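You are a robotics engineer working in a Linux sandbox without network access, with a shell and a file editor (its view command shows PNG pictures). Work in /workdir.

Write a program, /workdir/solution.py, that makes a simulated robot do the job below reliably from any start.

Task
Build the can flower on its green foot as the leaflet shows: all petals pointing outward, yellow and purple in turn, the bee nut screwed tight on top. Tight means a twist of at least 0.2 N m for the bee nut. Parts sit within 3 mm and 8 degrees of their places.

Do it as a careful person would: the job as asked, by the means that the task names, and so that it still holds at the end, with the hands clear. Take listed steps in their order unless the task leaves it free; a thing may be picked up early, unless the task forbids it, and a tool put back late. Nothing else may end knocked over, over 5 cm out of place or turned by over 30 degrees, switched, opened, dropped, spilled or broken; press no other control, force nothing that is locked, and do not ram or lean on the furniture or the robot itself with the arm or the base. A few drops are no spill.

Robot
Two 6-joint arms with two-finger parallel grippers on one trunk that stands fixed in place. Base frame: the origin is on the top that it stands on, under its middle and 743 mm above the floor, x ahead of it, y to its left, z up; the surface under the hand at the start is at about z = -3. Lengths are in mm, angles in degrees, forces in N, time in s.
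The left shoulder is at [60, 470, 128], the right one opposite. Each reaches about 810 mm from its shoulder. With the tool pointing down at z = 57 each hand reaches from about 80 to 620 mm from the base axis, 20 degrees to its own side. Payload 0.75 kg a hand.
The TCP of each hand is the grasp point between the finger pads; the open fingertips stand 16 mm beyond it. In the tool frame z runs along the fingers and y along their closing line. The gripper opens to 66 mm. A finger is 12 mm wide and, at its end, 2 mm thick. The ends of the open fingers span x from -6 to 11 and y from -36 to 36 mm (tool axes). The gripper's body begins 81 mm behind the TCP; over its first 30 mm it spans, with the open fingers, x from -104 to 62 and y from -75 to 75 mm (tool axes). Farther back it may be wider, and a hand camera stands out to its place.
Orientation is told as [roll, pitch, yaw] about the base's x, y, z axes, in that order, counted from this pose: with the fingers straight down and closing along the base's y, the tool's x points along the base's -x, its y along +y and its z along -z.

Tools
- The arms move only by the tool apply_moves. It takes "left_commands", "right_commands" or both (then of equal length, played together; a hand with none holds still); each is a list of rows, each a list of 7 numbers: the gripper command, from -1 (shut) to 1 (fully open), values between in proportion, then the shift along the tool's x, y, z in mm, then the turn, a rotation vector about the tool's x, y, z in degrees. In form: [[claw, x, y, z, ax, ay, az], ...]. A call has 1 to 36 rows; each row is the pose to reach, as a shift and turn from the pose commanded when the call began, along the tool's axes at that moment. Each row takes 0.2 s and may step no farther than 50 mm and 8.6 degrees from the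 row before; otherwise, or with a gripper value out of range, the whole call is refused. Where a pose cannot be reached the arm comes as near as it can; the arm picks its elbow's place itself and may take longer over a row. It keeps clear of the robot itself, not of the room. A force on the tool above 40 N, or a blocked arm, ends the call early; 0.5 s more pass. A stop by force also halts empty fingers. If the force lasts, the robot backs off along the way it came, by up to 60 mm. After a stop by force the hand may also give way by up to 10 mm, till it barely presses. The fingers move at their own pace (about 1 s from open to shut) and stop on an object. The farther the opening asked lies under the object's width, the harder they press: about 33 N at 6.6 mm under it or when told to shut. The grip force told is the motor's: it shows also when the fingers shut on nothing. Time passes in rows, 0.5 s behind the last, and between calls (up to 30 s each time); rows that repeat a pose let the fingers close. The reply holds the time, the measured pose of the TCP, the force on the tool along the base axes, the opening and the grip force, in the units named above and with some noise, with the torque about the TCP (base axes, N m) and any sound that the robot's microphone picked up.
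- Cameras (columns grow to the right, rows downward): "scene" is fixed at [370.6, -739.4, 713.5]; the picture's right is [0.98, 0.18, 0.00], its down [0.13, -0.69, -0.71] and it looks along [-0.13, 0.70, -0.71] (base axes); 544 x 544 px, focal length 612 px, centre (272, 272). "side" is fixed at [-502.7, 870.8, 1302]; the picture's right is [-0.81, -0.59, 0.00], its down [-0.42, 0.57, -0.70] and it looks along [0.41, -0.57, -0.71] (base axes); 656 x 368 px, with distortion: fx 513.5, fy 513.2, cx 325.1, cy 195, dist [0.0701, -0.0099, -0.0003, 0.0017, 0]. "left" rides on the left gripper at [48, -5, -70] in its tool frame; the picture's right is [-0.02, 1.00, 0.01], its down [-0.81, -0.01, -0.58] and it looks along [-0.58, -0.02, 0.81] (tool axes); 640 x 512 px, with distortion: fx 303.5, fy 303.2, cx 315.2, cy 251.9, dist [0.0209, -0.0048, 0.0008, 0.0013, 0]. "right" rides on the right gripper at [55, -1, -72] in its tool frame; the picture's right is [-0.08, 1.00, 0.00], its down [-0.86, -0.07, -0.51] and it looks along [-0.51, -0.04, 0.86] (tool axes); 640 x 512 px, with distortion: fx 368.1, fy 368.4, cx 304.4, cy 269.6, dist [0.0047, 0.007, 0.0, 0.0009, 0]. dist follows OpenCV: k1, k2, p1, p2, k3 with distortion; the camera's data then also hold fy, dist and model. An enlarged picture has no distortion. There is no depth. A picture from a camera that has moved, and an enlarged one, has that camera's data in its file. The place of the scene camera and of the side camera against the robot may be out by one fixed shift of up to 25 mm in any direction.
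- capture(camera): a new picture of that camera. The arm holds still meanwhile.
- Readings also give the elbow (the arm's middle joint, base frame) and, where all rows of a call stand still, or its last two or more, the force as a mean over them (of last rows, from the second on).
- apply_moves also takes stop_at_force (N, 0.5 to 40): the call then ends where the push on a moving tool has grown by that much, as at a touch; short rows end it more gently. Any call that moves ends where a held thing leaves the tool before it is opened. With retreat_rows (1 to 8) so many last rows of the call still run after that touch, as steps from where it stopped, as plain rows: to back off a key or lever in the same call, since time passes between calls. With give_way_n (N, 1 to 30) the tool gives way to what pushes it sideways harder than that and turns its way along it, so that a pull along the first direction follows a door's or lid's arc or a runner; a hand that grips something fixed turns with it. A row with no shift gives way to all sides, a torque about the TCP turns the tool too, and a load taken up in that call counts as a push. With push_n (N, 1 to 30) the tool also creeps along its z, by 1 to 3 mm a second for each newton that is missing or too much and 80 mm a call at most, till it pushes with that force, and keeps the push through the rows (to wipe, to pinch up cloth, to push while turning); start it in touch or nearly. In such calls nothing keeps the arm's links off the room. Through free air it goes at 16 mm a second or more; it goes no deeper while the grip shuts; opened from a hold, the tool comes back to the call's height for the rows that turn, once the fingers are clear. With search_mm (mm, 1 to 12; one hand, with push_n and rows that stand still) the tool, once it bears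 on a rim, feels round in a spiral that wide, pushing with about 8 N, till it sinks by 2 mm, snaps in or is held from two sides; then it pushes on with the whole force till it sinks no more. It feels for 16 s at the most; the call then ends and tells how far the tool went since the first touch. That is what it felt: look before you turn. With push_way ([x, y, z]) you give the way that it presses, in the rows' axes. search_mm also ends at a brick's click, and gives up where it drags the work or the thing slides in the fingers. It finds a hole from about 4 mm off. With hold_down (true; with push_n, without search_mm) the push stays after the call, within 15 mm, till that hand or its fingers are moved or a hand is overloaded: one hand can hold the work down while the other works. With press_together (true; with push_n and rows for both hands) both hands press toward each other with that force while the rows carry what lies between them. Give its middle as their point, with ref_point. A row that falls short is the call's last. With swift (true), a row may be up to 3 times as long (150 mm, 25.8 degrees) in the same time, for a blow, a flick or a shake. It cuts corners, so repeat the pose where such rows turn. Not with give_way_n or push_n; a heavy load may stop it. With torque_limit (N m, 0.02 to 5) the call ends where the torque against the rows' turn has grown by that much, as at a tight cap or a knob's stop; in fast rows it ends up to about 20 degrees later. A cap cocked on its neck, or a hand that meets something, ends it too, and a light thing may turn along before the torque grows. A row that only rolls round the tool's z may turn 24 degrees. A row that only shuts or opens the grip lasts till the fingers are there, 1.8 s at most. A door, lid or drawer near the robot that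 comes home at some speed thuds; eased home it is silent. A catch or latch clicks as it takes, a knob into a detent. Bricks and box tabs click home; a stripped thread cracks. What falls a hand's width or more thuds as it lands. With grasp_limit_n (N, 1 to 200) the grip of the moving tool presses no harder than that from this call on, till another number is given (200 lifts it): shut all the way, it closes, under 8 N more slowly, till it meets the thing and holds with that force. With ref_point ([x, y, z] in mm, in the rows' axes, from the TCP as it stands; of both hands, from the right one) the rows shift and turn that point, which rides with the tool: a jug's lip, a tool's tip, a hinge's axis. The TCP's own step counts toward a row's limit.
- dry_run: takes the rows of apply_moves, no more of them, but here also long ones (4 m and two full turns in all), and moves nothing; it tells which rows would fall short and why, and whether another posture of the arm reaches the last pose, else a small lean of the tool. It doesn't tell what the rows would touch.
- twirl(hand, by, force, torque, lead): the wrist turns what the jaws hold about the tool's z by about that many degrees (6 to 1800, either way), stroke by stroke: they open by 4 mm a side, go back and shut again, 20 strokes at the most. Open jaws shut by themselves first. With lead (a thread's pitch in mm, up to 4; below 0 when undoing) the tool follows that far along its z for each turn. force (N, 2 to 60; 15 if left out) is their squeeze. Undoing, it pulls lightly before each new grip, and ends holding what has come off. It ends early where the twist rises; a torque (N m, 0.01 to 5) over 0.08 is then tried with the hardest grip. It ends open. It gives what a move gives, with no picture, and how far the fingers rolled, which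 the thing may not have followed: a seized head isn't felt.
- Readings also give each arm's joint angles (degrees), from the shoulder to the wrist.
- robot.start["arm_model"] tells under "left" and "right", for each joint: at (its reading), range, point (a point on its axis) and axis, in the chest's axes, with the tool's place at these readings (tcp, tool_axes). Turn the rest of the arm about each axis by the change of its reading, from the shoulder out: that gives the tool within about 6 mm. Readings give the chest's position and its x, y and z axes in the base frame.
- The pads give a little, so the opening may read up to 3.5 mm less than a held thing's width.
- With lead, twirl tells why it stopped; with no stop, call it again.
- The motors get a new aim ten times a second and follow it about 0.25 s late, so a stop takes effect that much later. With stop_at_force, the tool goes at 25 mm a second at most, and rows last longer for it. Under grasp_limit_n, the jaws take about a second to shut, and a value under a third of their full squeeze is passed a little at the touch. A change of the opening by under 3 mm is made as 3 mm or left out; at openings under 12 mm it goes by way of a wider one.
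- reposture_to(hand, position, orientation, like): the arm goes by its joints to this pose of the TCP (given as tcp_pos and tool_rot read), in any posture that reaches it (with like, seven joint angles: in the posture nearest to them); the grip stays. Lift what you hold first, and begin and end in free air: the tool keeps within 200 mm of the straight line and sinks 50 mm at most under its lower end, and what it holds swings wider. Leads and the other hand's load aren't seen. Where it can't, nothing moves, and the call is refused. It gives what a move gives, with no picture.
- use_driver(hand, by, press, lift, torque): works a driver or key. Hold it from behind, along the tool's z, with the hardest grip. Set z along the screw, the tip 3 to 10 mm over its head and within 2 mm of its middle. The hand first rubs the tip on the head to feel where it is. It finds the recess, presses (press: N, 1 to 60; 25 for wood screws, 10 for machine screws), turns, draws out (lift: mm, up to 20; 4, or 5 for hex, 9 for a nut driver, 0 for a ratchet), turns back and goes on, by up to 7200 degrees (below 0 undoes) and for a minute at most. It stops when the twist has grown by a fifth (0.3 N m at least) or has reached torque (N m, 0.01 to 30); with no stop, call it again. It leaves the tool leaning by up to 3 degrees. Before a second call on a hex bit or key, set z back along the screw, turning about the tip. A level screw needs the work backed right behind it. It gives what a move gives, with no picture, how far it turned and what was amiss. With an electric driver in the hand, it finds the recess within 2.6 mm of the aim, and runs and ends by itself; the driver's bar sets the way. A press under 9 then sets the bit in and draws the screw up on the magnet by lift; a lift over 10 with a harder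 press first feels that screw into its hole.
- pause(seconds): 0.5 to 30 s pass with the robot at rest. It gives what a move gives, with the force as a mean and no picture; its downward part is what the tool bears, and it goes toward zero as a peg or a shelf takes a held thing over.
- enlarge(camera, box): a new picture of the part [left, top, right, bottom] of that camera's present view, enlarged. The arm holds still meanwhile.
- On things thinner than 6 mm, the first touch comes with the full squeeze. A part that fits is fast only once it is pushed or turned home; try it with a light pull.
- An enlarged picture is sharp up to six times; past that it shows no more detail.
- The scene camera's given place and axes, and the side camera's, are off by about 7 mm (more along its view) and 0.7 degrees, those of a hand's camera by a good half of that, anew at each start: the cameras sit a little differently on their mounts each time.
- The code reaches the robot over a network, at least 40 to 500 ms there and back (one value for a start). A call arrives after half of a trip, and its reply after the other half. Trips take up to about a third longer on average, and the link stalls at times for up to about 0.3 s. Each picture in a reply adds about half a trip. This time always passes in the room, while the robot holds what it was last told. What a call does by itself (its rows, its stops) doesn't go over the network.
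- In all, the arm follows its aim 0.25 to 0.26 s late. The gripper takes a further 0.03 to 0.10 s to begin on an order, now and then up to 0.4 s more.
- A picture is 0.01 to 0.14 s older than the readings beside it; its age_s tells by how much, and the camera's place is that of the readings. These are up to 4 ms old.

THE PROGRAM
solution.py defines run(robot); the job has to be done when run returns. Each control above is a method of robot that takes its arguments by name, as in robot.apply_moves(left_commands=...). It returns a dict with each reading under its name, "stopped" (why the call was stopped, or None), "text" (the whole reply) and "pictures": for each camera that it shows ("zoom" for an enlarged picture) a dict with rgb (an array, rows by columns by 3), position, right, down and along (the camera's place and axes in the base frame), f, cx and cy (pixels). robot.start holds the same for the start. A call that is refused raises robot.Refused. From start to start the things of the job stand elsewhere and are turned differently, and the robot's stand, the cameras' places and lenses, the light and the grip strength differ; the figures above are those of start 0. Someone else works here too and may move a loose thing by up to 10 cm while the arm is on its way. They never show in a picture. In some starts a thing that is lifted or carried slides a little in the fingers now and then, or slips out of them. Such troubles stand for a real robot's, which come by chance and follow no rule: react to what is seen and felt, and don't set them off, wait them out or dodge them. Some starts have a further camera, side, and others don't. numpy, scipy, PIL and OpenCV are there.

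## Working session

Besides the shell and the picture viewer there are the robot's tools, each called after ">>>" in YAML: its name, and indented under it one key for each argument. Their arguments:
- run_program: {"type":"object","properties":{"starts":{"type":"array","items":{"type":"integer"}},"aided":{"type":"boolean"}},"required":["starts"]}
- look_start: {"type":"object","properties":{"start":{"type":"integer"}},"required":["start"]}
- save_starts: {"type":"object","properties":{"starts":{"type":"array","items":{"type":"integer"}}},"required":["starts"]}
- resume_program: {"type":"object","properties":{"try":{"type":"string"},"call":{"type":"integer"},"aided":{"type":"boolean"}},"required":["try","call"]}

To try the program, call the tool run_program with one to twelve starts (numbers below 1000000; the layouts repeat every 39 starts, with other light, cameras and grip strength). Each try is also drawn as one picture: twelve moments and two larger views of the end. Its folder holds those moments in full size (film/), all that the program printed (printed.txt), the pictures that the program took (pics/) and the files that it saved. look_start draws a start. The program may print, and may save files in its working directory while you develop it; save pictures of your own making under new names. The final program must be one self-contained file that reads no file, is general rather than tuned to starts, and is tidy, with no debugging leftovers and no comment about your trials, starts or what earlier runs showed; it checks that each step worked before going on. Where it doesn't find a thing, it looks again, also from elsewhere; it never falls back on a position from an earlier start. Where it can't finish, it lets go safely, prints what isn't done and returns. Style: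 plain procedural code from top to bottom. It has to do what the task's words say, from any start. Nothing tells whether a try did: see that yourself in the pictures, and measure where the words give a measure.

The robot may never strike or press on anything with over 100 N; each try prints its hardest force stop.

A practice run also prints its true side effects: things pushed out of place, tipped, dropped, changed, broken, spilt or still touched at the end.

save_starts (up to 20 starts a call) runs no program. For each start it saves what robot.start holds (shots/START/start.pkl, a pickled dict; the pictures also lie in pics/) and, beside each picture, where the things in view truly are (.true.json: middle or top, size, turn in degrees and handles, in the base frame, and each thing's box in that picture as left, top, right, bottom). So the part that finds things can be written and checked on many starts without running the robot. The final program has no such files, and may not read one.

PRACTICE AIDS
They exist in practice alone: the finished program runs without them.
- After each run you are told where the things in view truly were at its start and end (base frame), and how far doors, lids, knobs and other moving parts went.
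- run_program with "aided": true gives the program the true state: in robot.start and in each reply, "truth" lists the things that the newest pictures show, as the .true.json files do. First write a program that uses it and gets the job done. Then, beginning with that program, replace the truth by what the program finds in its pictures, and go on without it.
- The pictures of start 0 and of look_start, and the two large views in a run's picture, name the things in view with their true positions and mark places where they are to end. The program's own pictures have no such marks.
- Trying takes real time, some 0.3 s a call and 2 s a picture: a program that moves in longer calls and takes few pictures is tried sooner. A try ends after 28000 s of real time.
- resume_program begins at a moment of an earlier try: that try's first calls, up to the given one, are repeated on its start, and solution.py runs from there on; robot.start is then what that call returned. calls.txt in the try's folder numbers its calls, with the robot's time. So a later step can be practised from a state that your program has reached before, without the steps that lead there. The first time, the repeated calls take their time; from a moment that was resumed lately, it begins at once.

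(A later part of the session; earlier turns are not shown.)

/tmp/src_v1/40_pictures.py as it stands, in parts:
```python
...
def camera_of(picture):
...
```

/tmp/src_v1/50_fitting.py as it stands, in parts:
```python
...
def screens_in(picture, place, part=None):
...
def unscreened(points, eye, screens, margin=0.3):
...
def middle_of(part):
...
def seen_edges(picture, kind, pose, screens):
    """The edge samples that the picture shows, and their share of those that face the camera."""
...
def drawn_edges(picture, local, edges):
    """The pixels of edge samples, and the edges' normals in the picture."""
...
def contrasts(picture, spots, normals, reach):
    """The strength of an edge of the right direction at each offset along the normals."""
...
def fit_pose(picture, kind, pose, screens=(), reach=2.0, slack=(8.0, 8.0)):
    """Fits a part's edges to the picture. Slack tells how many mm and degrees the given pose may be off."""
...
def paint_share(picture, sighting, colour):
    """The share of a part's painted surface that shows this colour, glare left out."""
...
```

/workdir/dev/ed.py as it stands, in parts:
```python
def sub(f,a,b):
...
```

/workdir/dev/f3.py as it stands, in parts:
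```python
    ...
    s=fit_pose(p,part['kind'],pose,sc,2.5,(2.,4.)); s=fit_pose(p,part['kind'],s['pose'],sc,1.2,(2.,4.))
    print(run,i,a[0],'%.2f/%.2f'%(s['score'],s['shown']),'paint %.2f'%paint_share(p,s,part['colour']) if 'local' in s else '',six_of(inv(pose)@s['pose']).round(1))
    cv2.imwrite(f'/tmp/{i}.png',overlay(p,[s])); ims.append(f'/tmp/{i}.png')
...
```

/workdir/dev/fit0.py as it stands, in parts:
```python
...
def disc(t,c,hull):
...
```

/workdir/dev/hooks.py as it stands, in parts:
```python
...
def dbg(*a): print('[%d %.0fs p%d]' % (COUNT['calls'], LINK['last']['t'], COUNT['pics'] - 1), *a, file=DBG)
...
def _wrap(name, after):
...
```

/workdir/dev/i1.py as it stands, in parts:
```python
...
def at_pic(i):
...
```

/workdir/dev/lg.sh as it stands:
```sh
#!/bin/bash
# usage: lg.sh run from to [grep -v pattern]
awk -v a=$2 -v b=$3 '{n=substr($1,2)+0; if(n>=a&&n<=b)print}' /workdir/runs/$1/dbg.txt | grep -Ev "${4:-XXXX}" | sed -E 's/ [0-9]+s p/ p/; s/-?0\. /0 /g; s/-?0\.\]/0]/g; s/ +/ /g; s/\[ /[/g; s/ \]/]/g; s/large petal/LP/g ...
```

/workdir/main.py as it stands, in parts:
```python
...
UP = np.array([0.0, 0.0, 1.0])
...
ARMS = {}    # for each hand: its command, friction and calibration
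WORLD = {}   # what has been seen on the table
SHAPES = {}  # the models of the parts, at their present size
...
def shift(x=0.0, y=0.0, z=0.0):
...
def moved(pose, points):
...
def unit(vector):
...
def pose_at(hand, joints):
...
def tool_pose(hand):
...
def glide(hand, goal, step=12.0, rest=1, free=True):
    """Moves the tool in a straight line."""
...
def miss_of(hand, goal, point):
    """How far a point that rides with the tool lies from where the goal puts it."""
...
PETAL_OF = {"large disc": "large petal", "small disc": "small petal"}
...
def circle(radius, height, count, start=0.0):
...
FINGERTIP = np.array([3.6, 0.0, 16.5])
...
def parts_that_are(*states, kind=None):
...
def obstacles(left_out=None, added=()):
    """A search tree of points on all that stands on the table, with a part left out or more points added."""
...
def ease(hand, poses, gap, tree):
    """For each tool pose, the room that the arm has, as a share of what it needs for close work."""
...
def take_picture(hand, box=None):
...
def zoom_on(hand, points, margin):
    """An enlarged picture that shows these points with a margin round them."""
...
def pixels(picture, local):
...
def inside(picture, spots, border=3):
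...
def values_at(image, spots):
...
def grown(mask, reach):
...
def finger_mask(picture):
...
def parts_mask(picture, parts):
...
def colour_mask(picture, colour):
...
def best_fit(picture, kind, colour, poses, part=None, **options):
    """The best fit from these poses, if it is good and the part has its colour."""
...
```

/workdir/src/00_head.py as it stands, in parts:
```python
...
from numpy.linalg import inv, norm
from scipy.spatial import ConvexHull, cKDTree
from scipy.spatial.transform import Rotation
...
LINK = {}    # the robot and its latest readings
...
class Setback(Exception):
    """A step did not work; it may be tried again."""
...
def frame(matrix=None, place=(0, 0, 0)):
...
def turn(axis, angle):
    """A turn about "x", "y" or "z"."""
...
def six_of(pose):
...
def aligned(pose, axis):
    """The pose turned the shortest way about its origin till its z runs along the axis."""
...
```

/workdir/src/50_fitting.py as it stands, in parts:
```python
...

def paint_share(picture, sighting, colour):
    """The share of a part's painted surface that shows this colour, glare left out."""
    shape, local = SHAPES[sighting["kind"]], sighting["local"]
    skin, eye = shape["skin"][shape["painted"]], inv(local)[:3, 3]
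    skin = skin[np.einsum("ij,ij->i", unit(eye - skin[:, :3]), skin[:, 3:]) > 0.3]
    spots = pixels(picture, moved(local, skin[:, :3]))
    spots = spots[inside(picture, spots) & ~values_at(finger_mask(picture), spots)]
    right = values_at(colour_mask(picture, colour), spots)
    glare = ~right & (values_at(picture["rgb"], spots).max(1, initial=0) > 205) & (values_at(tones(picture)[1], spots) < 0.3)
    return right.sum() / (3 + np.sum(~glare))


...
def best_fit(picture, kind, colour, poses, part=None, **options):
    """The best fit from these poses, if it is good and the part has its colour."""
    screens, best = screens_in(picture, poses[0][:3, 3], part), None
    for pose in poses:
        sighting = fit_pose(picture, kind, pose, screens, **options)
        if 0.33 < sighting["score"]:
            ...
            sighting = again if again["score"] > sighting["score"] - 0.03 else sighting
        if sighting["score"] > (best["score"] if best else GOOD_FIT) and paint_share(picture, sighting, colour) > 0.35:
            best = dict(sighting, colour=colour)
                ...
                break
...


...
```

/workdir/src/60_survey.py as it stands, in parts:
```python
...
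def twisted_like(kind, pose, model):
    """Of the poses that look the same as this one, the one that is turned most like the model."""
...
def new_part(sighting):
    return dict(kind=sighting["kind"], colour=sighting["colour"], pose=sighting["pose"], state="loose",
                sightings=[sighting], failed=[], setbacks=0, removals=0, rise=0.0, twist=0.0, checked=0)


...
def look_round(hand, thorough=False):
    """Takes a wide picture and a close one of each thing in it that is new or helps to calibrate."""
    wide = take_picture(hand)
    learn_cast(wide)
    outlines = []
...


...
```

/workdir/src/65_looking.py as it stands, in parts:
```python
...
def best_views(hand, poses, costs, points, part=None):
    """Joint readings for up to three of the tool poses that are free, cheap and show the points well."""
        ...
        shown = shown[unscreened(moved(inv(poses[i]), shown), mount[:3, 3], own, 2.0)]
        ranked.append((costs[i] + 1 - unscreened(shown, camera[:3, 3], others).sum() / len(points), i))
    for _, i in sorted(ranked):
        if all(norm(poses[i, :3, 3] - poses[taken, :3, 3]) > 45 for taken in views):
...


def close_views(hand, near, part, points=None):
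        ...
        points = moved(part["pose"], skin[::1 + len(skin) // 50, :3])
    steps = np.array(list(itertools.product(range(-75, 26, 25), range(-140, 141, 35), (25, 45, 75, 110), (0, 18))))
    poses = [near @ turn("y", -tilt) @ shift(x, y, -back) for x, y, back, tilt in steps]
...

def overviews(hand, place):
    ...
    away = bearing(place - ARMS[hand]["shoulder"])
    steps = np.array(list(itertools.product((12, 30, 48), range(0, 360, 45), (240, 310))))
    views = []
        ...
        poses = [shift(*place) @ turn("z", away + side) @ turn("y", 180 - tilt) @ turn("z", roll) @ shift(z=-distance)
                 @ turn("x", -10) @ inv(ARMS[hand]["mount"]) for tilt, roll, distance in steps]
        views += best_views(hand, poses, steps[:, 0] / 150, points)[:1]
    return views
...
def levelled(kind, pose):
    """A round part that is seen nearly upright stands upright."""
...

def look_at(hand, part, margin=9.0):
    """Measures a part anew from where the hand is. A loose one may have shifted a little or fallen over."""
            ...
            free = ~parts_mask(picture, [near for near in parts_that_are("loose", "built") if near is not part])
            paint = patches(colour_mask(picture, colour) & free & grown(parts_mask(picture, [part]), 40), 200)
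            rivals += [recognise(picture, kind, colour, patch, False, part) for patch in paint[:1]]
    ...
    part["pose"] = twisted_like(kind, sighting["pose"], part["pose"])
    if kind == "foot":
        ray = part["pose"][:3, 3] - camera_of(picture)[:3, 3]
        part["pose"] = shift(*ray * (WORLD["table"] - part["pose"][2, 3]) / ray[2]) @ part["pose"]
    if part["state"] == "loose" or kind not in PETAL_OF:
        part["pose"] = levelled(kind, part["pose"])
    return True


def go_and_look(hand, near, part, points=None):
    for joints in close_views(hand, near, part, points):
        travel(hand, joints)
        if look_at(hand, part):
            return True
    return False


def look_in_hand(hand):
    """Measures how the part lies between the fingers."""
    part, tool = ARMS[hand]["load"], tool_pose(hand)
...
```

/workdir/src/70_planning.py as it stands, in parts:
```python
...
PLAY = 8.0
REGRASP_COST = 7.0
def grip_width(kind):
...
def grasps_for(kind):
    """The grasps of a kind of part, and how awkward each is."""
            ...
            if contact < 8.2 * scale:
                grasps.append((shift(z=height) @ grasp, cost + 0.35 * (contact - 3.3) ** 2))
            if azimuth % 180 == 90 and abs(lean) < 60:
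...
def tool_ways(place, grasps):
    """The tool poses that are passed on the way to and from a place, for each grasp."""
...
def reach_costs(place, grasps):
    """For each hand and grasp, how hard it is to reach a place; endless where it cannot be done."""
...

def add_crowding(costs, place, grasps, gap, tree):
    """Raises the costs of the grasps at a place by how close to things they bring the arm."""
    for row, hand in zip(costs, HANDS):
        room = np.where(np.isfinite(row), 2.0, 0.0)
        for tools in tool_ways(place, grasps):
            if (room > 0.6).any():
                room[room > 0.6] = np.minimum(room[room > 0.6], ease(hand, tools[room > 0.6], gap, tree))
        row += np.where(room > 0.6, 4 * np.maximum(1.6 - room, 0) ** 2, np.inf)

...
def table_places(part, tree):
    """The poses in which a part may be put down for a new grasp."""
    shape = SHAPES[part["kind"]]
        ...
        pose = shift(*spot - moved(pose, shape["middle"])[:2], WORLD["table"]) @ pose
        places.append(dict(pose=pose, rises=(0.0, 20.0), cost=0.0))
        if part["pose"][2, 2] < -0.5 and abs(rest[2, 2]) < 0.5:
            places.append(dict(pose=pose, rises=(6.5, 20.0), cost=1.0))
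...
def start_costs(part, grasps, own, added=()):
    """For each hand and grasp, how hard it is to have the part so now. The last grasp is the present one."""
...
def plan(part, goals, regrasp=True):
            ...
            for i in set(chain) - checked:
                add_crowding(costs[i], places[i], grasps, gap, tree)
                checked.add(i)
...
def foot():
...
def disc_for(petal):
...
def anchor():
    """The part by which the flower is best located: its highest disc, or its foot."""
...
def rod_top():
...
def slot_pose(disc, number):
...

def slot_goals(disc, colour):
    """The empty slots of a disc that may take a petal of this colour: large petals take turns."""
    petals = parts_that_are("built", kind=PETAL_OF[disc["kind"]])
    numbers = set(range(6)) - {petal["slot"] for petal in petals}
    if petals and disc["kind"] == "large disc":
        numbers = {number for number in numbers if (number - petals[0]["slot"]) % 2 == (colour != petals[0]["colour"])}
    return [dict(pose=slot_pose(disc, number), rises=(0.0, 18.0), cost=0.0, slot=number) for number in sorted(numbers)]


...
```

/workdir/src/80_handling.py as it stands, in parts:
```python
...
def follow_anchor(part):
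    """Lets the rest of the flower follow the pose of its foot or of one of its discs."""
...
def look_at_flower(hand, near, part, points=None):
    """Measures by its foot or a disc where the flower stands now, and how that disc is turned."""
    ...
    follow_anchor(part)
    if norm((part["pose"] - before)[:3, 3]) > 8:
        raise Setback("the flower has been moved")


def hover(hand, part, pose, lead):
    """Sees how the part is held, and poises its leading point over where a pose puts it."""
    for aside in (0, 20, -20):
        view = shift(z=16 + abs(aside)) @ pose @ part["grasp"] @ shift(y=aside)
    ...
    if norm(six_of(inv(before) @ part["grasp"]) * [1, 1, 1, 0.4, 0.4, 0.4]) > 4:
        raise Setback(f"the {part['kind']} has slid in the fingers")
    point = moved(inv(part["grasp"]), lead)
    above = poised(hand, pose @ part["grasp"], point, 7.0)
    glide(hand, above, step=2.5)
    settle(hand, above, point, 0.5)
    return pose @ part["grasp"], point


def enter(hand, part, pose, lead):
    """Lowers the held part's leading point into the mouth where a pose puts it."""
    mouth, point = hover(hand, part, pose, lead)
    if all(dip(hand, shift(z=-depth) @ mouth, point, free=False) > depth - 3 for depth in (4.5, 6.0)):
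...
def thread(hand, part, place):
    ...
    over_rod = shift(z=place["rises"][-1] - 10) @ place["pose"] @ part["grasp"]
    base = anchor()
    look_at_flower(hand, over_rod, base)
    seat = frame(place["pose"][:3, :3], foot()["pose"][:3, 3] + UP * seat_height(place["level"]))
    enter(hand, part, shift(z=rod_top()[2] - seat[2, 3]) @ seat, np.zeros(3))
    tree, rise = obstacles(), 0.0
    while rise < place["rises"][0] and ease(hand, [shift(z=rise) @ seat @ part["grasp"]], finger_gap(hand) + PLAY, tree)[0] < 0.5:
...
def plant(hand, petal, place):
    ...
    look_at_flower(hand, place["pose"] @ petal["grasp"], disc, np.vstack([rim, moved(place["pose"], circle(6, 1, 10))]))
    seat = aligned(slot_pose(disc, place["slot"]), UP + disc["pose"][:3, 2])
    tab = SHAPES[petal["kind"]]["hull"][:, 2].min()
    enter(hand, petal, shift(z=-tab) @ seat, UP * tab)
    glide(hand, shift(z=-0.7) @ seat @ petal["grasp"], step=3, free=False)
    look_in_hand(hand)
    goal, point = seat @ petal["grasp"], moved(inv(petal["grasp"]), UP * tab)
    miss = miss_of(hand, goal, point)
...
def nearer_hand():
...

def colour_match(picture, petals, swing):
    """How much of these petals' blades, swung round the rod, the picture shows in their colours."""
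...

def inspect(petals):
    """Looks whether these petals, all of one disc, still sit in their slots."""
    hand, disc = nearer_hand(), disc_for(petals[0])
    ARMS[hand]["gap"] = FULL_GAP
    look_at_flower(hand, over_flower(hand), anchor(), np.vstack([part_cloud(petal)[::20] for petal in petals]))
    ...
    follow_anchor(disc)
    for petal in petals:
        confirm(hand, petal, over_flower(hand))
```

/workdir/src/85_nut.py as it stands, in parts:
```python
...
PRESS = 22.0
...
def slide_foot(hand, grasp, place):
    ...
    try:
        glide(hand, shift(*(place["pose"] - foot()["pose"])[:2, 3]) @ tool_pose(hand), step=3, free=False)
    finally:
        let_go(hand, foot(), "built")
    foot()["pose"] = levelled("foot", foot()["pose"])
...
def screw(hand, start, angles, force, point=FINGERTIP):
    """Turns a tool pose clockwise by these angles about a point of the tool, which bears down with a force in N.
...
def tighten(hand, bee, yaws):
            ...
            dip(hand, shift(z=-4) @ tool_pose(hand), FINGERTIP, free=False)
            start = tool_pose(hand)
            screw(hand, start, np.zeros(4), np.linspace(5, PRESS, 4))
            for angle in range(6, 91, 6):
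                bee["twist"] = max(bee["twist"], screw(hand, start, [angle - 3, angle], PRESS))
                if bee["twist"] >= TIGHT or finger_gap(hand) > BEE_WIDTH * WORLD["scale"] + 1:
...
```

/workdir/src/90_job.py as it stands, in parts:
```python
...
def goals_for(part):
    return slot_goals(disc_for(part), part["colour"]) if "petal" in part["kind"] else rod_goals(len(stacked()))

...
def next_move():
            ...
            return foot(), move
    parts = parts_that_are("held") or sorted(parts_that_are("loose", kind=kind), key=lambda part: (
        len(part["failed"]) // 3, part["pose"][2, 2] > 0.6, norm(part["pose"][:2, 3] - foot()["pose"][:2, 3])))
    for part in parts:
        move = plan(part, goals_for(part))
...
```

```bash
cd /workdir && dev/lg.sh 036_start22 500 526 | cut -c1-120; echo; dev/lg.sh 036_start1 320 345 | cut -c1-120; echo;  dev/lg.sh 036_start1 848 897 | cut -c1-130; grep STOPPED runs/036_start1/dbg.txt
```

```text
[500 p212] push [-0.3 0.1 1.3] [-0.8, -1.0, 3.3]
[501 p213] in_hand T [0.89/0.81] gap 10.4 [-0.2 -0.1 0.9] [0.7 1.3 0.6]
[505 p214] look_at LP T [0.91/1.00] [-0.6 0 1.4] [-0.4 0.1 0.4]
[505 p214] MOVE LP purple loose [161. -228. 10] tilt 23 8.0 r az -90 lean -35 steps 1 2
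[507 p215] look_at LP T [0.77/1.00] [1. 0 -0.5] [-0.5 0.1 0]
[510 p215] settle 1.5 1 [1.1 -1.2 0.1] [1.7 0 0.9]
[513 p215] settle 0.8 2 [2.1 1. 0.6] [0 0.8 0.1]
[514 p215] dip 4.1 [-0.2 1. 0.2]
[516 p215] STEP-SETBACK the LP is not held well
[518 p215] NOTE_SLIP right the LP has slipped out of the fingers calls 2
[518 p215] STEP-SETBACK the LP has slipped out of the fingers
[522 p217] parts_in [138. -222. 8.] 45 [(LP, purple, 0.91)] 0.2
[524 p219] SEARCH LP T calls 6
[524 p219] MOVE LP purple loose [156. -213. 4.] tilt 91 10.1 r az 75 lean 42 steps 1 2
[526 p220] look_at LP T [0.87/1.00] [-0.1 -0.4 0.3] [-0.8 -0.2 0.7]

[322 p194] look_at LP T [0.87/0.85] [0.7 0.4 -0.9] [1.6 2.3 0.2]
[322 p194] MOVE LP purple loose [337. -94. 7.] tilt 23 5.2 l az -90 lean -45 steps 1 2
[324 p195] look_at LP T [0.79/1.00] [0.7 -0.6 0] [-0.2 0.4 0.3]
[327 p195] settle 1.5 1 [1.3 -0.9 2.4] [1. -0.5 1.4]
[328 p195] settle 0.8 0 [0.3 -0.1 -0.6] 
[329 p195] dip 3.4 [0.8 0 -1.]
[330 p195] dip -1.0 [1.1 0.3 -0.2]
[332 p195] STEP-SETBACK the LP is not held well
[334 p195] NOTE_SLIP left the LP has slipped out of the fingers calls 2
[334 p195] STEP-SETBACK the LP has slipped out of the fingers
[338 p197] parts_in [355. -82. 5.] 41 [(LP, purple, 0.62)] 0.3
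[339 p198] parts_in [395. 92. 5.] 11 [(SP, teal, 0.91)] 0.0
[342 p201] SEARCH LP T calls 8
[342 p201] MOVE LP purple loose [336. -83. 5.] tilt 89 6.4 l az 90 lean -65 steps 1 4
[344 p202] look_at LP T [0.73/1.00] [-0.2 -0.2 -2.1] [-0.8 -0.3 -10.1]

[850 p329] settle 0.7 2 [-0.8 0 -0.5] [0.4 -0.6 -0.1]
[852 p329] screw 70 T 0.04 [-0.9 -0.2 -0.2] Fz -0.9 gap 24.1 rise 1.6
[853 p329] screw 130 T 0.05 [-0.7 0.8 -0.2] Fz 0.5 gap 24.1 rise 1.6
[854 p329] screw 190 T 0.05 [0.5 1.8 -0.4] Fz 3.8 gap 24.1 rise 1.6
[855 p329] screw 250 T 0.05 [1.6 1.8 -0.8] Fz 2.8 gap 24.1 rise 1.6
[856 p329] screw 310 T 0.19 [1.9 1. -1.] Fz 1.2 gap 24.1 rise 1.6
[858 p329] screw 0 T 0.03 [1.1 0.3 -0.5] Fz 1.2 gap 36.0 rise 1.6
[859 p330] look_at bee T [0.76/1.00] [1.7 0.1 -0.7] [0 0 0]
[860 p330] settle 0.7 0 [-0.1 -0.4 -0.3] 
[862 p330] dip push 4.0 [0 0 4.]
[863 p330] STOPPED apply_moves stopped in row 4 (left hand): the force on the tool passed its limit at 41 N (the readings are from
[863 p330] screw 0 T stopped in row 4 (left hand): the force on the tool passed its limit at 41 N (the readings are from after the
[865 p330] SCREW_NUT stopped in row 4 (left hand): the force on the tool passed its limit at 41 N (the readings are from after the
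[865 p330] STEP-SETBACK stopped in row 4 (left hand): the force on the tool passed its limit at 41 N (the readings are from after 
[865 p330] SCREW_NUT
[867 p331] look_at bee T [0.72/1.00, 0.82/1.00] [0.2 -0.1 1.] [0 0 0]
[868 p331] settle 1.5 1 [-0.1 -1.3 3.6] [-0.6 -0.3 0.6]
[871 p331] settle 0.7 2 [1.2 0.1 1.3] [-0.1 -0.1 0.6]
[873 p331] screw 70 T 0.26 [0.3 2.5 0] Fz -0.6 gap 23.8 rise 2.0
[875 p331] screw 0 T -0.01 [0.8 0.7 1.9] Fz 1.3 gap 35.6 rise 2.0
[876 p332] look_at bee T [0.74/1.00] [0.8 2.8 -1.1] [0 0 0]
[879 p332] settle 0.7 2 [1.3 0.2 2.1] [0.2 0.7 1.2]
[887 p332] settle 0.7 5 [1.9 0.1 0.8] [0.4 -0.1 1.]
[889 p332] dip push 4.0 [-0.1 0.1 3.9]
[890 p332] screw 0 T 0.02 [-0.7 0.2 -4.6] Fz 30.1 gap 17.2 rise 0.9
[891 p332] screw 6 T 0.15 [-0.6 1.1 -5.] Fz 23.9 gap 16.9 rise 0.9
[892 p332] screw 12 T 0.23 [-0.5 1.9 -4.8] Fz 22.8 gap 16.6 rise 0.9
[893 p332] screw 18 T 0.41 [-0.4 2.2 -4.7] Fz 20.3 gap 16.6 rise 0.9
[894 p332] screw 24 T 0.58 [-0.3 2.3 -4.8] Fz 23.8 gap 16.6 rise 0.9
[896 p332] INSPECT
[863 965s p330] STOPPED apply_moves stopped in row 4 (left hand): the force on the tool passed its limit at 41 N (the readings are from after the stop); the commanded pose is now the measured one
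```

```bash
cd /workdir && cat dev/picks.py; for r in runs/0{16,17,18,19,20,21,36}_*; do awk -v r=$r '/MOVE .*petal .* loose/{m=$0} /in_hand|not held/{if(m){print r, m, "=>", $0; m=""}}' $r/dbg.txt; done | grep -vE "az -?(0|15|30|45|135|150|165|180) lean -?(0|8|16|25) " | sed -E 's/runs\///; s/\[[0-9]+ [0-9]+s p[0-9]+\]//2; s/MOVE //; s/ petal [a-z]+ loose \[[^]]*\]//; s/ +/ /g; s/in_hand True//; s/ [0-9]+s p/ p/' | cut -c1-170
```

```text
import sys,re
for run in sys.argv[1:]:
    L=open(f'/workdir/runs/{run}/dbg.txt').read().split('\n'); print(run)
    for i,l in enumerate(L):
        if 'MOVE' in l and 'loose' in l and ('petal' in l or 'bee' in l):
            blk=[]
            for m in L[i+1:]:
                if 'MOVE' in m: break
                blk.append(m)
            se=[m for m in blk if 'settle' in m]; ih=[m for m in blk if 'in_hand' in m or 'STOPPED' in m]
            if se: print(re.sub(r' +',' ',' '.join([l.split()[0][1:],l.split()[4][0],l[l.index('tilt'):l.index('steps')],se[-1][se[-1].rindex('['):],(ih[0].split()[2]+ih[0][ih[0].index(']')+11:][:90]) if ih else '']).replace("'",'').replace('[ ','[').replace('True','')))
016_start1 [353 p195] large tilt 23 5.5 l az -90 lean -45 steps 1 2 =>  ['0.79/0.53'] gap 10.1 [ 0.8 -0. -1.1] [ 1.5 -4.1 1.7]
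017_start0 [299 p187] large tilt 175 14.9 r az -90 lean -138 steps 2 => in_hand False [None, None] gap 6.5 [0. 0. 0.] [0. 0. 0.]
017_start0 [323 p192] large tilt 90 8.0 r az -105 lean -65 steps 1 5 =>  ['0.77/0.78'] gap 9.9 [-0.5 -0.3 1.1] [ 2.7 1.6 -0.2]
017_start0 [510 p230] large tilt 90 25.5 r az 75 lean 65 steps 2 =>  ['0.93/0.42'] gap 10.2 [-0.6 -0.1 0.4] [ 0.2 -0.4 -0.1]
017_start0 [530 p233] large tilt 90 13.0 l az 75 lean 42 steps 1 2 =>  ['0.83/0.37'] gap 9.9 [-0.1 0.2 0.2] [ 0.2 -0.6 0.1]
017_start1 [364 p205] large tilt 23 5.4 l az -90 lean -45 steps 1 3 =>  ['0.85/0.51'] gap 10.1 [ 1. 0.4 -0.7] [-1.6 0.4 1.2]
017_start1 [422 p222] large tilt 176 23.3 r az 90 lean 180 steps 3 =>  ['0.97/0.52'] gap 6.6 [ 0.9 -0.3 -0.5] [-0. -0. -0.1]
017_start1 [472 p231] large tilt 23 3.2 l az 0 lean -35 steps 1 4 =>  ['0.85/0.39'] gap 10.0 [-0.7 0.3 0.8] [-0.6 -0.4 -0. ]
017_start1 [507 p242] large tilt 175 14.8 l az 90 lean -138 steps 2 =>  ['0.62/0.35', '1.00/0.31'] gap 6.6 [1.8 0.4 6.9] [ 4.3 -10.2 2.6]
017_start1 [534 p247] large tilt 90 6.8 l az 105 lean -65 steps 1 5 =>  ['0.66/0.46', '0.76/0.49'] gap 10.0 [ 0.1 0.2 -0.7] [-2. -2.5 -1.2]
017_start22 [336 p180] large tilt 90 7.2 r az 105 lean -65 steps 1 0 =>  ['0.73/0.70', '0.83/0.76'] gap 10.1 [-0.3 0.1 0.9] [-9. 3.3 -3.7]
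017_start22 [396 p189] large tilt 175 15.6 r az 90 lean 126 steps 2 =>  ['0.76/0.89'] gap 6.7 [-0.3 -0.1 0.4] [0.4 0.1 0. ]
017_start22 [414 p193] large tilt 90 24.1 r az -105 lean -65 steps 2 =>  ['0.70/0.68', '0.75/0.68'] gap 10.1 [-0.2 -0. 0.1] [3.3 1.8 0.7]
017_start22 [429 p196] large tilt 90 7.7 l az 75 lean 65 steps 1 1 =>  ['0.85/0.41'] gap 10.1 [-0.6 -0.2 -0.4] [ 0.3 -0.5 -0.3]
017_start22 [532 p211] large tilt 23 2.6 l az -180 lean 35 steps 1 0 =>  ['0.89/0.81'] gap 10.1 [-0.2 -0.5 1.1] [ 1.4 1.2 -0. ]
017_start22 [563 p216] large tilt 23 5.7 r az -90 lean -35 steps 1 2 => in_hand False [None, None] gap 10.1 [0. 0. 0.] [0. 0. 0.]
017_start29 [446 p206] large tilt 23 3.6 r az 0 lean -35 steps 1 4 =>  ['0.79/0.42'] gap 9.6 [ 0.4 -0.3 -0.3] [ 0.7 0.1 -0. ]
017_start29 [593 p245] small tilt 92 9.4 r az 90 lean -65 steps 1 0 =>  ['0.79/0.68'] gap 9.6 [ 1.4 0.3 -0.9] [ 0.7 -0.7 2.5]
017_start29 [644 p258] small tilt 90 9.7 l az 75 lean 65 steps 1 0 =>  ['0.95/0.30'] gap 9.6 [-0.2 -0.2 -0.1] [ 0. -1. -0.5]
017_start29 [782 p285] small tilt 178 16.3 l az 90 lean 126 steps 2 =>  ['0.87/0.73'] gap 6.2 [ 0.1 -0.2 0.2] [ 0.6 -1.3 0.3]
017_start29 [800 p289] small tilt 90 18.9 l az -105 lean -54 steps 2 =>  ['0.87/0.55'] gap 9.6 [ 0.5 -0. -0.5] [-0.9 -0.7 1.3]
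017_start29 [832 p298] small tilt 90 16.5 l az 105 lean -54 steps 2 =>  ['0.88/0.57'] gap 9.6 [ 0.9 -0.3 -0.7] [-0.4 -0.5 -1.1]
017_start29 [871 p312] small tilt 90 18.8 l az -105 lean -54 steps 2 =>  ['0.89/0.49'] gap 9.6 [-0.3 -0.3 -0.9] [ 2.8 -0.8 1.1]
036_start1 [322 p194] large tilt 23 5.2 l az -90 lean -45 steps 1 2 => STEP-SETBACK the large petal is not held well
036_start1 [342 p201] large tilt 89 6.4 l az 90 lean -65 steps 1 4 =>  ['0.72/0.46', '0.75/0.46'] gap 10.1 [0.8 0.6 0.9] [-4.2 -7.2 1.6]
036_start1 [458 p225] large tilt 23 3.0 l az 0 lean -35 steps 1 3 =>  ['0.81/0.43'] gap 10.1 [-0.3 -0. 0.7] [-0.4 -0.3 0.1]
036_start22 [337 p177] large tilt 90 9.4 r az 105 lean -65 steps 1 4 =>  ['0.83/0.76'] gap 10.1 [ 0.1 -0.1 0.6] [-1.4 -1. -2.6]
036_start22 [366 p183] large tilt 175 16.1 r az 90 lean 126 steps 2 =>  ['0.76/0.89'] gap 6.7 [-0.6 -0.1 0.3] [1. 0.2 0.3]
036_start22 [383 p187] large tilt 91 16.7 r az 75 lean 42 steps 1 3 =>  ['0.84/0.38'] gap 10.1 [-0.2 0.1 0.7] [-0.7 -0.7 -1.1]
036_start22 [479 p208] large tilt 23 2.1 r az -180 lean 35 steps 1 0 =>  ['0.88/0.83'] gap 10.4 [-0.3 -0. 0.7] [-1.1 0.9 -0.1]
036_start22 [505 p214] large tilt 23 8.0 r az -90 lean -35 steps 1 2 => STEP-SETBACK the large petal is not held well
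036_start22 [524 p219] large tilt 91 10.1 r az 75 lean 42 steps 1 2 =>  ['0.83/0.38'] gap 10.1 [-0.3 -0. 0.2] [-0.2 -0.7 -0.3]
036_start29 [765 p295] small tilt 0 2.0 l az 30 lean 35 steps 1 4 =>  ['0.74/0.51', '0.85/0.53'] gap 9.8 [ 0.5 0. -2.6] [-1.7 8.4 -1.1]
036_start29 [785 p299] small tilt 90 16.3 l az -105 lean -54 steps 2 =>  ['0.86/0.55'] gap 9.6 [ 0.2 -0.2 -0.7] [ 0.5 -0.9 0.3]
036_start29 [816 p310] small tilt 89 38.0 l az 75 lean 65 steps 3 =>  ['0.86/0.31'] gap 9.6 [-0.2 -0.1 -0.4] [-1.4 -0.4 0.4]
036_start29 [834 p313] small tilt 91 7.9 l az 75 lean 35 steps 1 4 =>  ['0.72/0.24', '0.77/0.24'] gap 9.6 [ 0.1 -0. -0.2] [ 2.7 -1.1 -6. ]
036_start29 [855 p317] small tilt 0 2.0 l az 30 lean 35 steps 1 4 =>  ['0.82/0.39'] gap 9.6 [-0.4 -0. 0.4] [-0.4 -1. -0.4]
```

```bash
cd /workdir && export OMP_NUM_THREADS=1 && cp -r src old/src_v3 && sed -n 90,140p src/40_pictures.py && cat dev/ed.py && cat > /tmp/t.py <<'E'
import sys; sys.path.insert(0,'/workdir/dev')
from i1 import *
for i in sorted(N):
    a=N[i]
    if a[0]=='in_hand':
        at_pic(i); part=WORLD['parts'][a[2]]; hand=a[1]; ARMS[hand]['load']=part; p=pic(P[i]); pose=pose_at(hand,p['joints'])@inv(part['grasp'])
        k=part['kind']; lead=UP*SHAPES[k]['hull'][:,2].min()
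        S=[s for s in a[3] if s]
        if not S: continue
        s0=max(S,key=lambda s:s['score']); ray=unit(s0['pose'][:3,3]-camera_of(p)[:3,3])
        R=[best_fit(p,k,part['colour'],[shift(*ray*d)@s0['pose']],part,reach=0.5,slack=(1.5,4.)) for d in (-2,0,2)]
        s1=max([s for s in R if s]+[s0],key=lambda s:s['score']); e=moved(inv(s0['pose'])@s1['pose'],lead)-lead
        if norm(e[:2])>.3: print(i,k,'%.2f %.2f'%(s0['score'],s1['score']),e.round(1),end=' | ')
print()
E
for k in 0 1 22 29; do python3 /tmp/t.py 036_start$k; done
```

```text
def parts_mask(picture, parts):
    return covered(picture, [moved(part["pose"], corners) for part in parts for corners in SHAPES[part["kind"]]["corners"]])


def steepness(picture):
    """The change of colour from pixel to pixel, as a share of the brightness."""
    smooth = np.log(cv2.GaussianBlur(picture["rgb"], (0, 0), 0.8) + 25)
    return np.hypot(cv2.Sobel(smooth, -1, 1, 0), cv2.Sobel(smooth, -1, 0, 1)).max(2) / 8


def learn_cast(picture):
    """Takes a camera's colour cast from the grey table."""
    rgb = picture["rgb"]
    plain = rgb[(steepness(picture) < 0.015) & (rgb.min(2) > 70) & (rgb.max(2) < 245) & (rgb.min(2) > 0.65 * rgb.max(2))]
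    if len(plain) > 1000:
        ARMS[picture["hand"]]["casts"].append(np.median(plain / plain.mean(1, keepdims=True), axis=0))


def tones(picture):
    """Hue, saturation and brightness, with the colour cast taken out."""
    if "tones" not in picture:
        cast = np.median(ARMS[picture["hand"]]["casts"] or [np.ones(3)], axis=0)
        picture["tones"] = cv2.split(cv2.cvtColor(np.float32(picture["rgb"] / cast / 255), cv2.COLOR_RGB2HSV))
    return picture["tones"]


def colour_mask(picture, colour):
    hue, saturation, brightness = tones(picture)
    if colour == "white":
        return (saturation < 0.25) & (brightness > 0.25)
    low, high, least = HUES[colour]
    return (hue >= low) & (hue < high) & (saturation > least) & (saturation * brightness > 0.06)


def table_mask(picture):
    """The pixels of a wide picture that show bare table: large, smooth, grey patches."""
    _, saturation, brightness = tones(picture)
    plain = (saturation < 0.16) & (brightness > 0.17) & ~grown(steepness(picture) > 0.025, 1)
    plain &= ~grown(finger_mask(picture), 6)
    return np.any([np.zeros_like(plain)] + patches(plain, (0.27 * picture["focal"]) ** 2), axis=0)


def spots_in(picture):
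    """The outlines, on the table, of what may be parts in a wide picture."""
    table, fingers = table_mask(picture), grown(finger_mask(picture), 8)
    warm = colour_mask(picture, "wood") | colour_mask(picture, "orange") | colour_mask(picture, "brass")
    masks = [colour_mask(picture, colour) for colour in ("purple", "teal", "green", "yellow")]
    masks = [~grown(~grown(mask, 2), 2) for mask in masks + [warm]]
    if WORLD["surveyed"]:
        known = grown(parts_mask(picture, parts_that_are("loose", "built")), 4)
def sub(f,a,b):
    f='/workdir/src/'+f if '/' not in f else f
    s=open(f).read(); assert s.count(a)==1,(f,a,s.count(a)); open(f,'w').write(s.replace(a,b))

284 small petal 0.74 0.75 [ 0.6  0.  -0.9] | 318 bee 0.82 0.90 [-0.   0.3 -1.2] | 
185 large petal 0.76 0.83 [ 0.  -0.6  0.2] | 261 small petal 0.93 0.93 [ 0.3 -0.1 -0.4] | 
211 large petal 0.88 0.90 [ 0.5 -0.  -0.6] | 
```

```bash
cd /workdir && export OMP_NUM_THREADS=1 && cat > /tmp/e.py <<'E'
import sys; sys.path.insert(0,'/workdir/dev')
from ed import sub
sub('00_head.py','from scipy.spatial import','from scipy.optimize import linear_sum_assignment\nfrom scipy.spatial import')
# paint share with screens
sub('50_fitting.py','def paint_share(picture, sighting, colour):','def paint_share(picture, sighting, colour, screens):')
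sub('50_fitting.py','''    spots = pixels(picture, moved(local, skin[:, :3]))
    spots = spots[inside(picture, spots) & ~values_at(finger_mask(picture), spots)]
''','''    spots = pixels(picture, moved(local, skin[:, :3]))
    spots = spots[inside(picture, spots) & unscreened(moved(sighting["pose"], skin[:, :3]), camera_of(picture)[:3, 3], screens)]
''')
sub('50_fitting.py','paint_share(picture, sighting, colour) > 0.35','paint_share(picture, sighting, colour, screens) > 0.35')
sub('/workdir/dev/f3.py',"paint_share(p,s,part['colour'])","paint_share(p,s,part['colour'],sc)")
# views
sub('65_looking.py','''        ranked.append((costs[i] + 1 - unscreened(shown, camera[:3, 3], others).sum() / len(points), i))
''','''        share = unscreened(shown, camera[:3, 3], others).sum() / len(points)
        ranked.append((costs[i] + 1 - share + 2 * max(0.3 - share, 0), i))
''')
sub('65_looking.py','range(-140, 141, 35)','range(-210, 211, 35)')
sub('65_looking.py','''range(0, 360, 45), (240, 310))))''','''range(0, 360, 45), (240, 310), (0, -33, 33))))''')
sub('65_looking.py','''                 @ turn("x", -10) @ inv(ARMS[hand]["mount"]) for tilt, roll, distance in steps]
        views += best_views(hand, poses, steps[:, 0] / 150, points)[:1]''','''                 @ turn("y", aside) @ turn("x", -10) @ inv(ARMS[hand]["mount"]) for tilt, roll, distance, aside in steps]
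        views += best_views(hand, poses, (steps[:, 0] + np.abs(steps[:, 3])) / 150, points)[:1]''')
sub('65_looking.py','grown(parts_mask(picture, [part]), 40), 200)','grown(parts_mask(picture, [part]), 90), 200)')
sub('65_looking.py','''def look_at(hand, part, margin=9.0):''','''def swing_of_petals(picture, disc):
    """By how much the petals of a disc have swung round the rod, as their colours tell it."""
    swings, load, back = np.arange(-60, 60), ARMS[picture["hand"]]["load"], inv(camera_of(picture))
    held = [dict(load, pose=pose_at(picture["hand"], picture["joints"]) @ inv(load["grasp"]))] if load else []
    free, match = ~parts_mask(picture, held) & ~finger_mask(picture), -np.abs(swings) / 200
    for petal in parts_that_are("built", kind=PETAL_OF[disc["kind"]]):
        shape, paint = SHAPES[petal["kind"]], (colour_mask(picture, petal["colour"]) - 0.6) * free
        points = moved(inv(disc["pose"]) @ slot_pose(disc, petal["slot"]), shape["skin"][shape["painted"], :3])
        for i, swing in enumerate(swings):
            spots = pixels(picture, moved(back @ disc["pose"] @ turn("z", swing), points))
            match[i] += np.mean(values_at(paint, spots) * inside(picture, spots))
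    return swings[match.argmax()]


def turn_to_slots(picture, disc):
    """Finds how a disc on the rod is turned: roughly by its petals, finely by its empty slots."""
    kind = disc["kind"]
    disc["pose"] = disc["pose"] @ turn("z", swing_of_petals(picture, disc))
    follow_anchor(disc)
    screens, local = screens_in(picture, middle_of(disc), disc), inv(camera_of(picture)) @ disc["pose"]
    edges = seen_edges(picture, kind, disc["pose"], screens)[0]
    slots = edges[edges[:, 8] + edges[:, 11] > 1.99]
    if len(slots) > 8:
        twists = np.linspace(-1, 1, 81) * (10 if parts_that_are("built", kind=PETAL_OF[kind]) else 30)
        strengths = np.array([contrasts(picture, *drawn_edges(picture, local @ turn("z", twist), slots), 1.5)[1].max(1)
                              for twist in twists])
        twist = twists[(strengths / (strengths + 4)).sum(1).argmax()]
        disc["pose"] = fit_pose(picture, kind, disc["pose"] @ turn("z", twist), screens, 0.5, (1.0, 2.0))["pose"]


def look_at(hand, part, margin=9.0):''')
sub('65_looking.py','''    if kind == "foot":
        ray = part["pose"][:3, 3] - camera_of(picture)[:3, 3]
        part["pose"] = shift(*ray * (WORLD["table"] - part["pose"][2, 3]) / ray[2]) @ part["pose"]
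    if part["state"] == "loose" or kind not in PETAL_OF:
        part["pose"] = levelled(kind, part["pose"])
    return True
''','''    if kind == "foot":
        eye = camera_of(picture)[:3, 3]
        top = eye + (rod_top() - eye) * (WORLD["table"] - eye[2]) / (part["pose"][2, 3] - eye[2])
        part["pose"] = frame(aligned(part["pose"], UP)[:3, :3], top - UP * SHAPES["foot"]["height"])
    elif part["state"] == "built" and kind in PETAL_OF:
        turn_to_slots(picture, part)
    else:
        part["pose"] = levelled(kind, part["pose"])
    return True


def look_past_fingers(hand, disc):
    """Corrects a disc's pose by as much of it as shows from right over it."""
    picture = zoom_on(hand, moved(disc["pose"], SHAPES[disc["kind"]]["hull"]), 4.0)
    sighting = fit_pose(picture, disc["kind"], disc["pose"], screens_in(picture, middle_of(disc), disc), 1.5, (0.8, 0.3))
    if sighting["score"] > 0.7:
        disc["pose"] = sighting["pose"]
''')
# planning
sub('70_planning.py','cost + 0.35 * (contact - 3.3) ** 2))','cost + 0.35 * (contact - 3.3) ** 2 + 3 * np.sin(np.radians(azimuth)) ** 4))')
sub('70_planning.py','''def add_crowding(costs, place, grasps, gap, tree):''','''def add_crowding(costs, place, grasps, gap, tree, least=0.6):''')
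sub('70_planning.py','''        room = np.where(np.isfinite(row), 2.0, 0.0)
        for tools in tool_ways(place, grasps):
            if (room > 0.6).any():
                room[room > 0.6] = np.minimum(room[room > 0.6], ease(hand, tools[room > 0.6], gap, tree))
        row += np.where(room > 0.6, 4''','''        room = np.where(np.isfinite(row), 2.0, 0.0)
        for tools in tool_ways(place, grasps):
            if (room > least).any():
                room[room > least] = np.minimum(room[room > least], ease(hand, tools[room > least], gap, tree))
        row += np.where(room > least, 4''')
sub('70_planning.py','add_crowding(costs[i], places[i], grasps, gap, tree)','add_crowding(costs[i], places[i], grasps, gap, tree, 0.1 if part["state"] == "held" else 0.6)')
sub('70_planning.py','''        places.append(dict(pose=pose, rises=(0.0, 20.0), cost=0.0))
''','''        places.append(dict(pose=pose, rises=(0.0, 20.0), cost=4.0 * (part["kind"] == "small petal" and rest[2, 2] > 0.5)))
''')
sub('70_planning.py','"""The poses in which a part may be put down for a new grasp."""','"""The poses in which a part may be put down for a new grasp. An upright small petal easily falls over."""')
sub('70_planning.py','''def slot_goals(disc, colour):
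    """The empty slots of a disc that may take a petal of this colour: large petals take turns."""
    petals = parts_that_are("built", kind=PETAL_OF[disc["kind"]])
    numbers = set(range(6)) - {petal["slot"] for petal in petals}
    if petals and disc["kind"] == "large disc":
        numbers = {number for number in numbers if (number - petals[0]["slot"]) % 2 == (colour != petals[0]["colour"])}
    return [dict(pose=slot_pose(disc, number), rises=(0.0, 18.0), cost=0.0, slot=number) for number in sorted(numbers)]
''','''def slot_goals(petal):
    """The empty slots that may take a petal, its own being the cheapest. The large petals' colours take turns."""
    planted = parts_that_are("built", kind=petal["kind"])
    numbers = set(range(6)) - {earlier["slot"] for earlier in planted}
    for earlier in planted if petal["kind"] == "large petal" else ():
        numbers = {number for number in numbers if (number - earlier["slot"]) % 2 == (petal["colour"] != earlier["colour"])}
    return [dict(pose=slot_pose(disc_for(petal), number), rises=(1.0, 18.0), cost=2.5 * (number != petal["slot"]), slot=number)
            for number in sorted(numbers)]


def share_out_slots(petals):
    """Gives each of these loose petals an empty slot, so that all are easy to plant, and notes how hard that is."""
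    kind, tree, ends = petals[0]["kind"], obstacles(), {}
    grasps, own = grasps_for(kind)
    table = np.full((len(petals), 6), 1000.0)
    for row, petal in zip(table, petals):
        start = np.minimum(start_costs(petal, grasps, own), 100)
        for goal in slot_goals(petal):
            if goal["slot"] not in ends:
                ends[goal["slot"]] = reach_costs(dict(goal, cost=0.0), grasps)
                add_crowding(ends[goal["slot"]], goal, grasps, grip_width(kind) + PLAY, tree)
            row[goal["slot"]] = min((start + ends[goal["slot"]]).min() - start.min(), 2 * REGRASP_COST)
    for i, number in zip(*linear_sum_assignment(table)):
        petals[i].update(slot=number, effort=table[i, number])
''')
sub('60_survey.py','failed=[], setbacks=0, removals=0, rise=0.0, twist=0.0, checked=0)','failed=[], setbacks=0, removals=0, slot=None, effort=0.0, rise=0.0, twist=0.0, checked=0)')
sub('90_job.py','slot_goals(disc_for(part), part["colour"])','slot_goals(part)')
sub('90_job.py','''    parts = parts_that_are("held") or sorted(parts_that_are("loose", kind=kind), key=lambda part: (
        len(part["failed"]) // 3, part["pose"][2, 2] > 0.6, norm(part["pose"][:2, 3] - foot()["pose"][:2, 3])))
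''','''    if not parts_that_are("held") and "petal" in kind:
        share_out_slots(parts_that_are("loose", kind=kind))
    parts = parts_that_are("held") or sorted(parts_that_are("loose", kind=kind), key=lambda part: (
        len(part["failed"]) // 3, part["pose"][2, 2] > 0.6, norm((part["pose"] - foot()["pose"])[:2, 3]) / 200 - part["effort"]))
''')
# handling
sub('80_handling.py','''def hover(hand, part, pose, lead):
    """Sees how the part is held, and poises its leading point over where a pose puts it."""
''','''def approach(hand, part, pose):
    """Carries a part to just over a pose, and sees there how it is held."""
''')
sub('80_handling.py','''        raise Setback(f"the {part['kind']} has slid in the fingers")
    point =''','''        raise Setback(f"the {part['kind']} has slid in the fingers")


def hover(hand, part, pose, lead):
    """Poises the held part's leading point over where a pose puts it. After some misses it tries a little aside."""
    tries = len(part["failed"])
    pose = shift(*circle(1.0 * (tries > 2 and tries % 2), 0, 1, 60 * tries)[0]) @ pose
    point =''')
sub('80_handling.py','''    enter(hand, part, shift(z=rod_top()[2] - seat[2, 3]) @ seat, np.zeros(3))
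''','''    mouth = frame(seat[:3, :3], rod_top())
    approach(hand, part, mouth)
    enter(hand, part, mouth, np.zeros(3))
''')
sub('80_handling.py','''    base = anchor()
    look_at_flower(hand, over_rod, base)
''','''    look_at_flower(hand, over_rod, anchor())
''')
sub('80_handling.py','''    seat = aligned(slot_pose(disc, place["slot"]), UP + disc["pose"][:3, 2])
    tab = SHAPES[petal["kind"]]["hull"][:, 2].min()
''','''    tab = SHAPES[petal["kind"]]["hull"][:, 2].min()
    approach(hand, petal, shift(z=-tab) @ aligned(slot_pose(disc, place["slot"]), UP + disc["pose"][:3, 2]))
    look_past_fingers(hand, disc)
    seat = aligned(slot_pose(disc, place["slot"]), UP + disc["pose"][:3, 2])
''')
sub('80_handling.py','''    if norm((part["pose"] - before)[:3, 3]) > 8:
''','''    if norm(six_of(inv(before) @ part["pose"]) * [1, 1, 1, 0, 0, 0.6]) > 8:
''')
s=open('/workdir/src/80_handling.py').read()
i=s.index('def colour_match'); j=s.index('def inspect')
open('/workdir/src/80_handling.py','w').write(s[:i]+s[j:])
sub('80_handling.py','''    hand, disc = nearer_hand(), disc_for(petals[0])
''','''    hand = nearer_hand()
''')
s=open('/workdir/src/80_handling.py').read()
i=s.index('    wide = take_picture(hand)\n    wide.update'); j=s.index('    for petal in petals:\n        confirm')
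open('/workdir/src/80_handling.py','w').write(s[:i]+s[j:])
sub('85_nut.py','''    mouth, point = hover(''','''    approach(hand, bee, shift(*rod_top()) @ turn("z", yaws[0]))
    mouth, point = hover(''')
sub('85_nut.py','''    try:
        glide(hand, shift(*(place["pose"] - foot()["pose"])[:2, 3]) @ tool_pose(hand), step=3, free=False)
''','''    goal = shift(*(place["pose"] - foot()["pose"])[:2, 3]) @ tool_pose(hand)
    try:
        glide(hand, goal, step=3, free=False)
        glide(hand, shift(*-np.clip(miss_of(hand, goal, FINGERTIP)[:2], -25, 25)) @ goal, step=3, free=False)
''')
sub('85_nut.py','''            start = tool_pose(hand)
            screw(hand, start, np.zeros(4), np.linspace(5, PRESS, 4))
''','''            start, press = tool_pose(hand), PRESS % 4
            while press < PRESS and LINK["last"][hand + "_ft_force"][2] < PRESS + 4:
                press += 4
                screw(hand, start, np.zeros(2), [press - 2, press])
''')
sub('85_nut.py','[angle - 3, angle], PRESS))','[angle - 3, angle], press))')
E
python3 /tmp/e.py && cat >> dev/hooks.py <<'E'
def _lp(hand, disc):
    b = disc['pose']; r = yield
    dbg('  past', (disc['pose'] - b)[:3, 3].round(1))
_wrap('look_past_fingers', _lp)
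E
dev/use.sh full && python3 dev/undef.py; cat > /tmp/t.py <<'E'
import sys; sys.path.insert(0,'/workdir/dev')
from i1 import *
rng=np.random.default_rng(0); out=[]; t=time.time()
for i in sorted(N):
    a=N[i]
    if a[0]=='look_at' and 'disc' in a[-1][0]['parts'][a[2]]['kind'] and a[-1][0]['parts'][a[2]]['state']=='built':
        res=[]
        for off in (0,7,-20):
            N[i]=pickle.loads(pickle.dumps(a)); at_pic(i); part=WORLD['parts'][a[2]]; hand=a[1]; p=pic(P[i])
            for q in parts_that_are('held'): ARMS[hand]['load']=q
            old=twisted_like(part['kind'],max([s for s in a[3] if s],key=lambda s:s['score'])['pose'],part['pose'])
            part['pose']=part['pose']@turn('z',off); follow_anchor(part); M.zoom_on=lambda *a:p
            ok=look_at(hand,part); res.append('%.0f'%six_of(inv(old)@part['pose'])[5] if ok else 'F')
        out.append('%d:'%i+','.join(res).replace('-0','0'))
print(' '.join(out),time.time()-t)
E
for k in 0 1 22 29; do python3 /tmp/t.py 036_start$k; done
```

```text
unused set()
long lines 3
173:0,0,0 252:0,0,0 258:0,0,0 264:0,0,0 270:0,0,0 276:0,0,0 278:0,0,0 280:0,0,0 282:0,0,0 287:-6,-6,-6 289:-5,-5,-5 294:-6,-6,-6 296:-5,-5,-5 298:-6,-6,-6 300:-6,-6,-6 5.912761926651001
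182:0,0,0 185:0,0,0 191:0,0,0 207:0,0,0 213:0,0,0 222:0,0,0 228:0,0,0 233:1,-1,-1 252:-1,-1,-1 255:0,0,0 265:0,0,0 267:0,0,0 270:0,0,0 276:0,0,0 282:0,0,0 288:0,0,0 294:0,0,0 300:0,0,0 304:0,0,0 313:4,4,4 321:2,5,4 322:2,2,2 333:14,14,-44 9.564476013183594
177:0,0,0 180:0,0,0 190:0,0,0 199:0,0,0 205:0,0,0 211:0,0,0 222:0,0,0 226:-1,-1,-1 235:-2,-2,-3 238:0,-1,-1 248:0,-1,0 250:0,0,0 253:0,0,0 259:0,0,0 265:0,0,0 271:0,0,0 277:0,0,0 283:0,0,0 287:-1,2,-2 296:6,6,6 301:6,7,7 310:F,F,F 311:F,F,F 312:-29,-29,-28 9.701745986938477
206:0,0,0 209:0,0,0 215:0,0,0 221:0,0,0 227:0,0,0 233:0,0,0 239:0,0,0 243:-2,-3,-2 252:1,1,1 255:1,0,1 265:0,0,0 267:0,0,0 270:0,0,0 272:0,0,0 274:0,0,0 280:0,0,0 286:0,0,0 292:0,0,0 7.259516954421997
```

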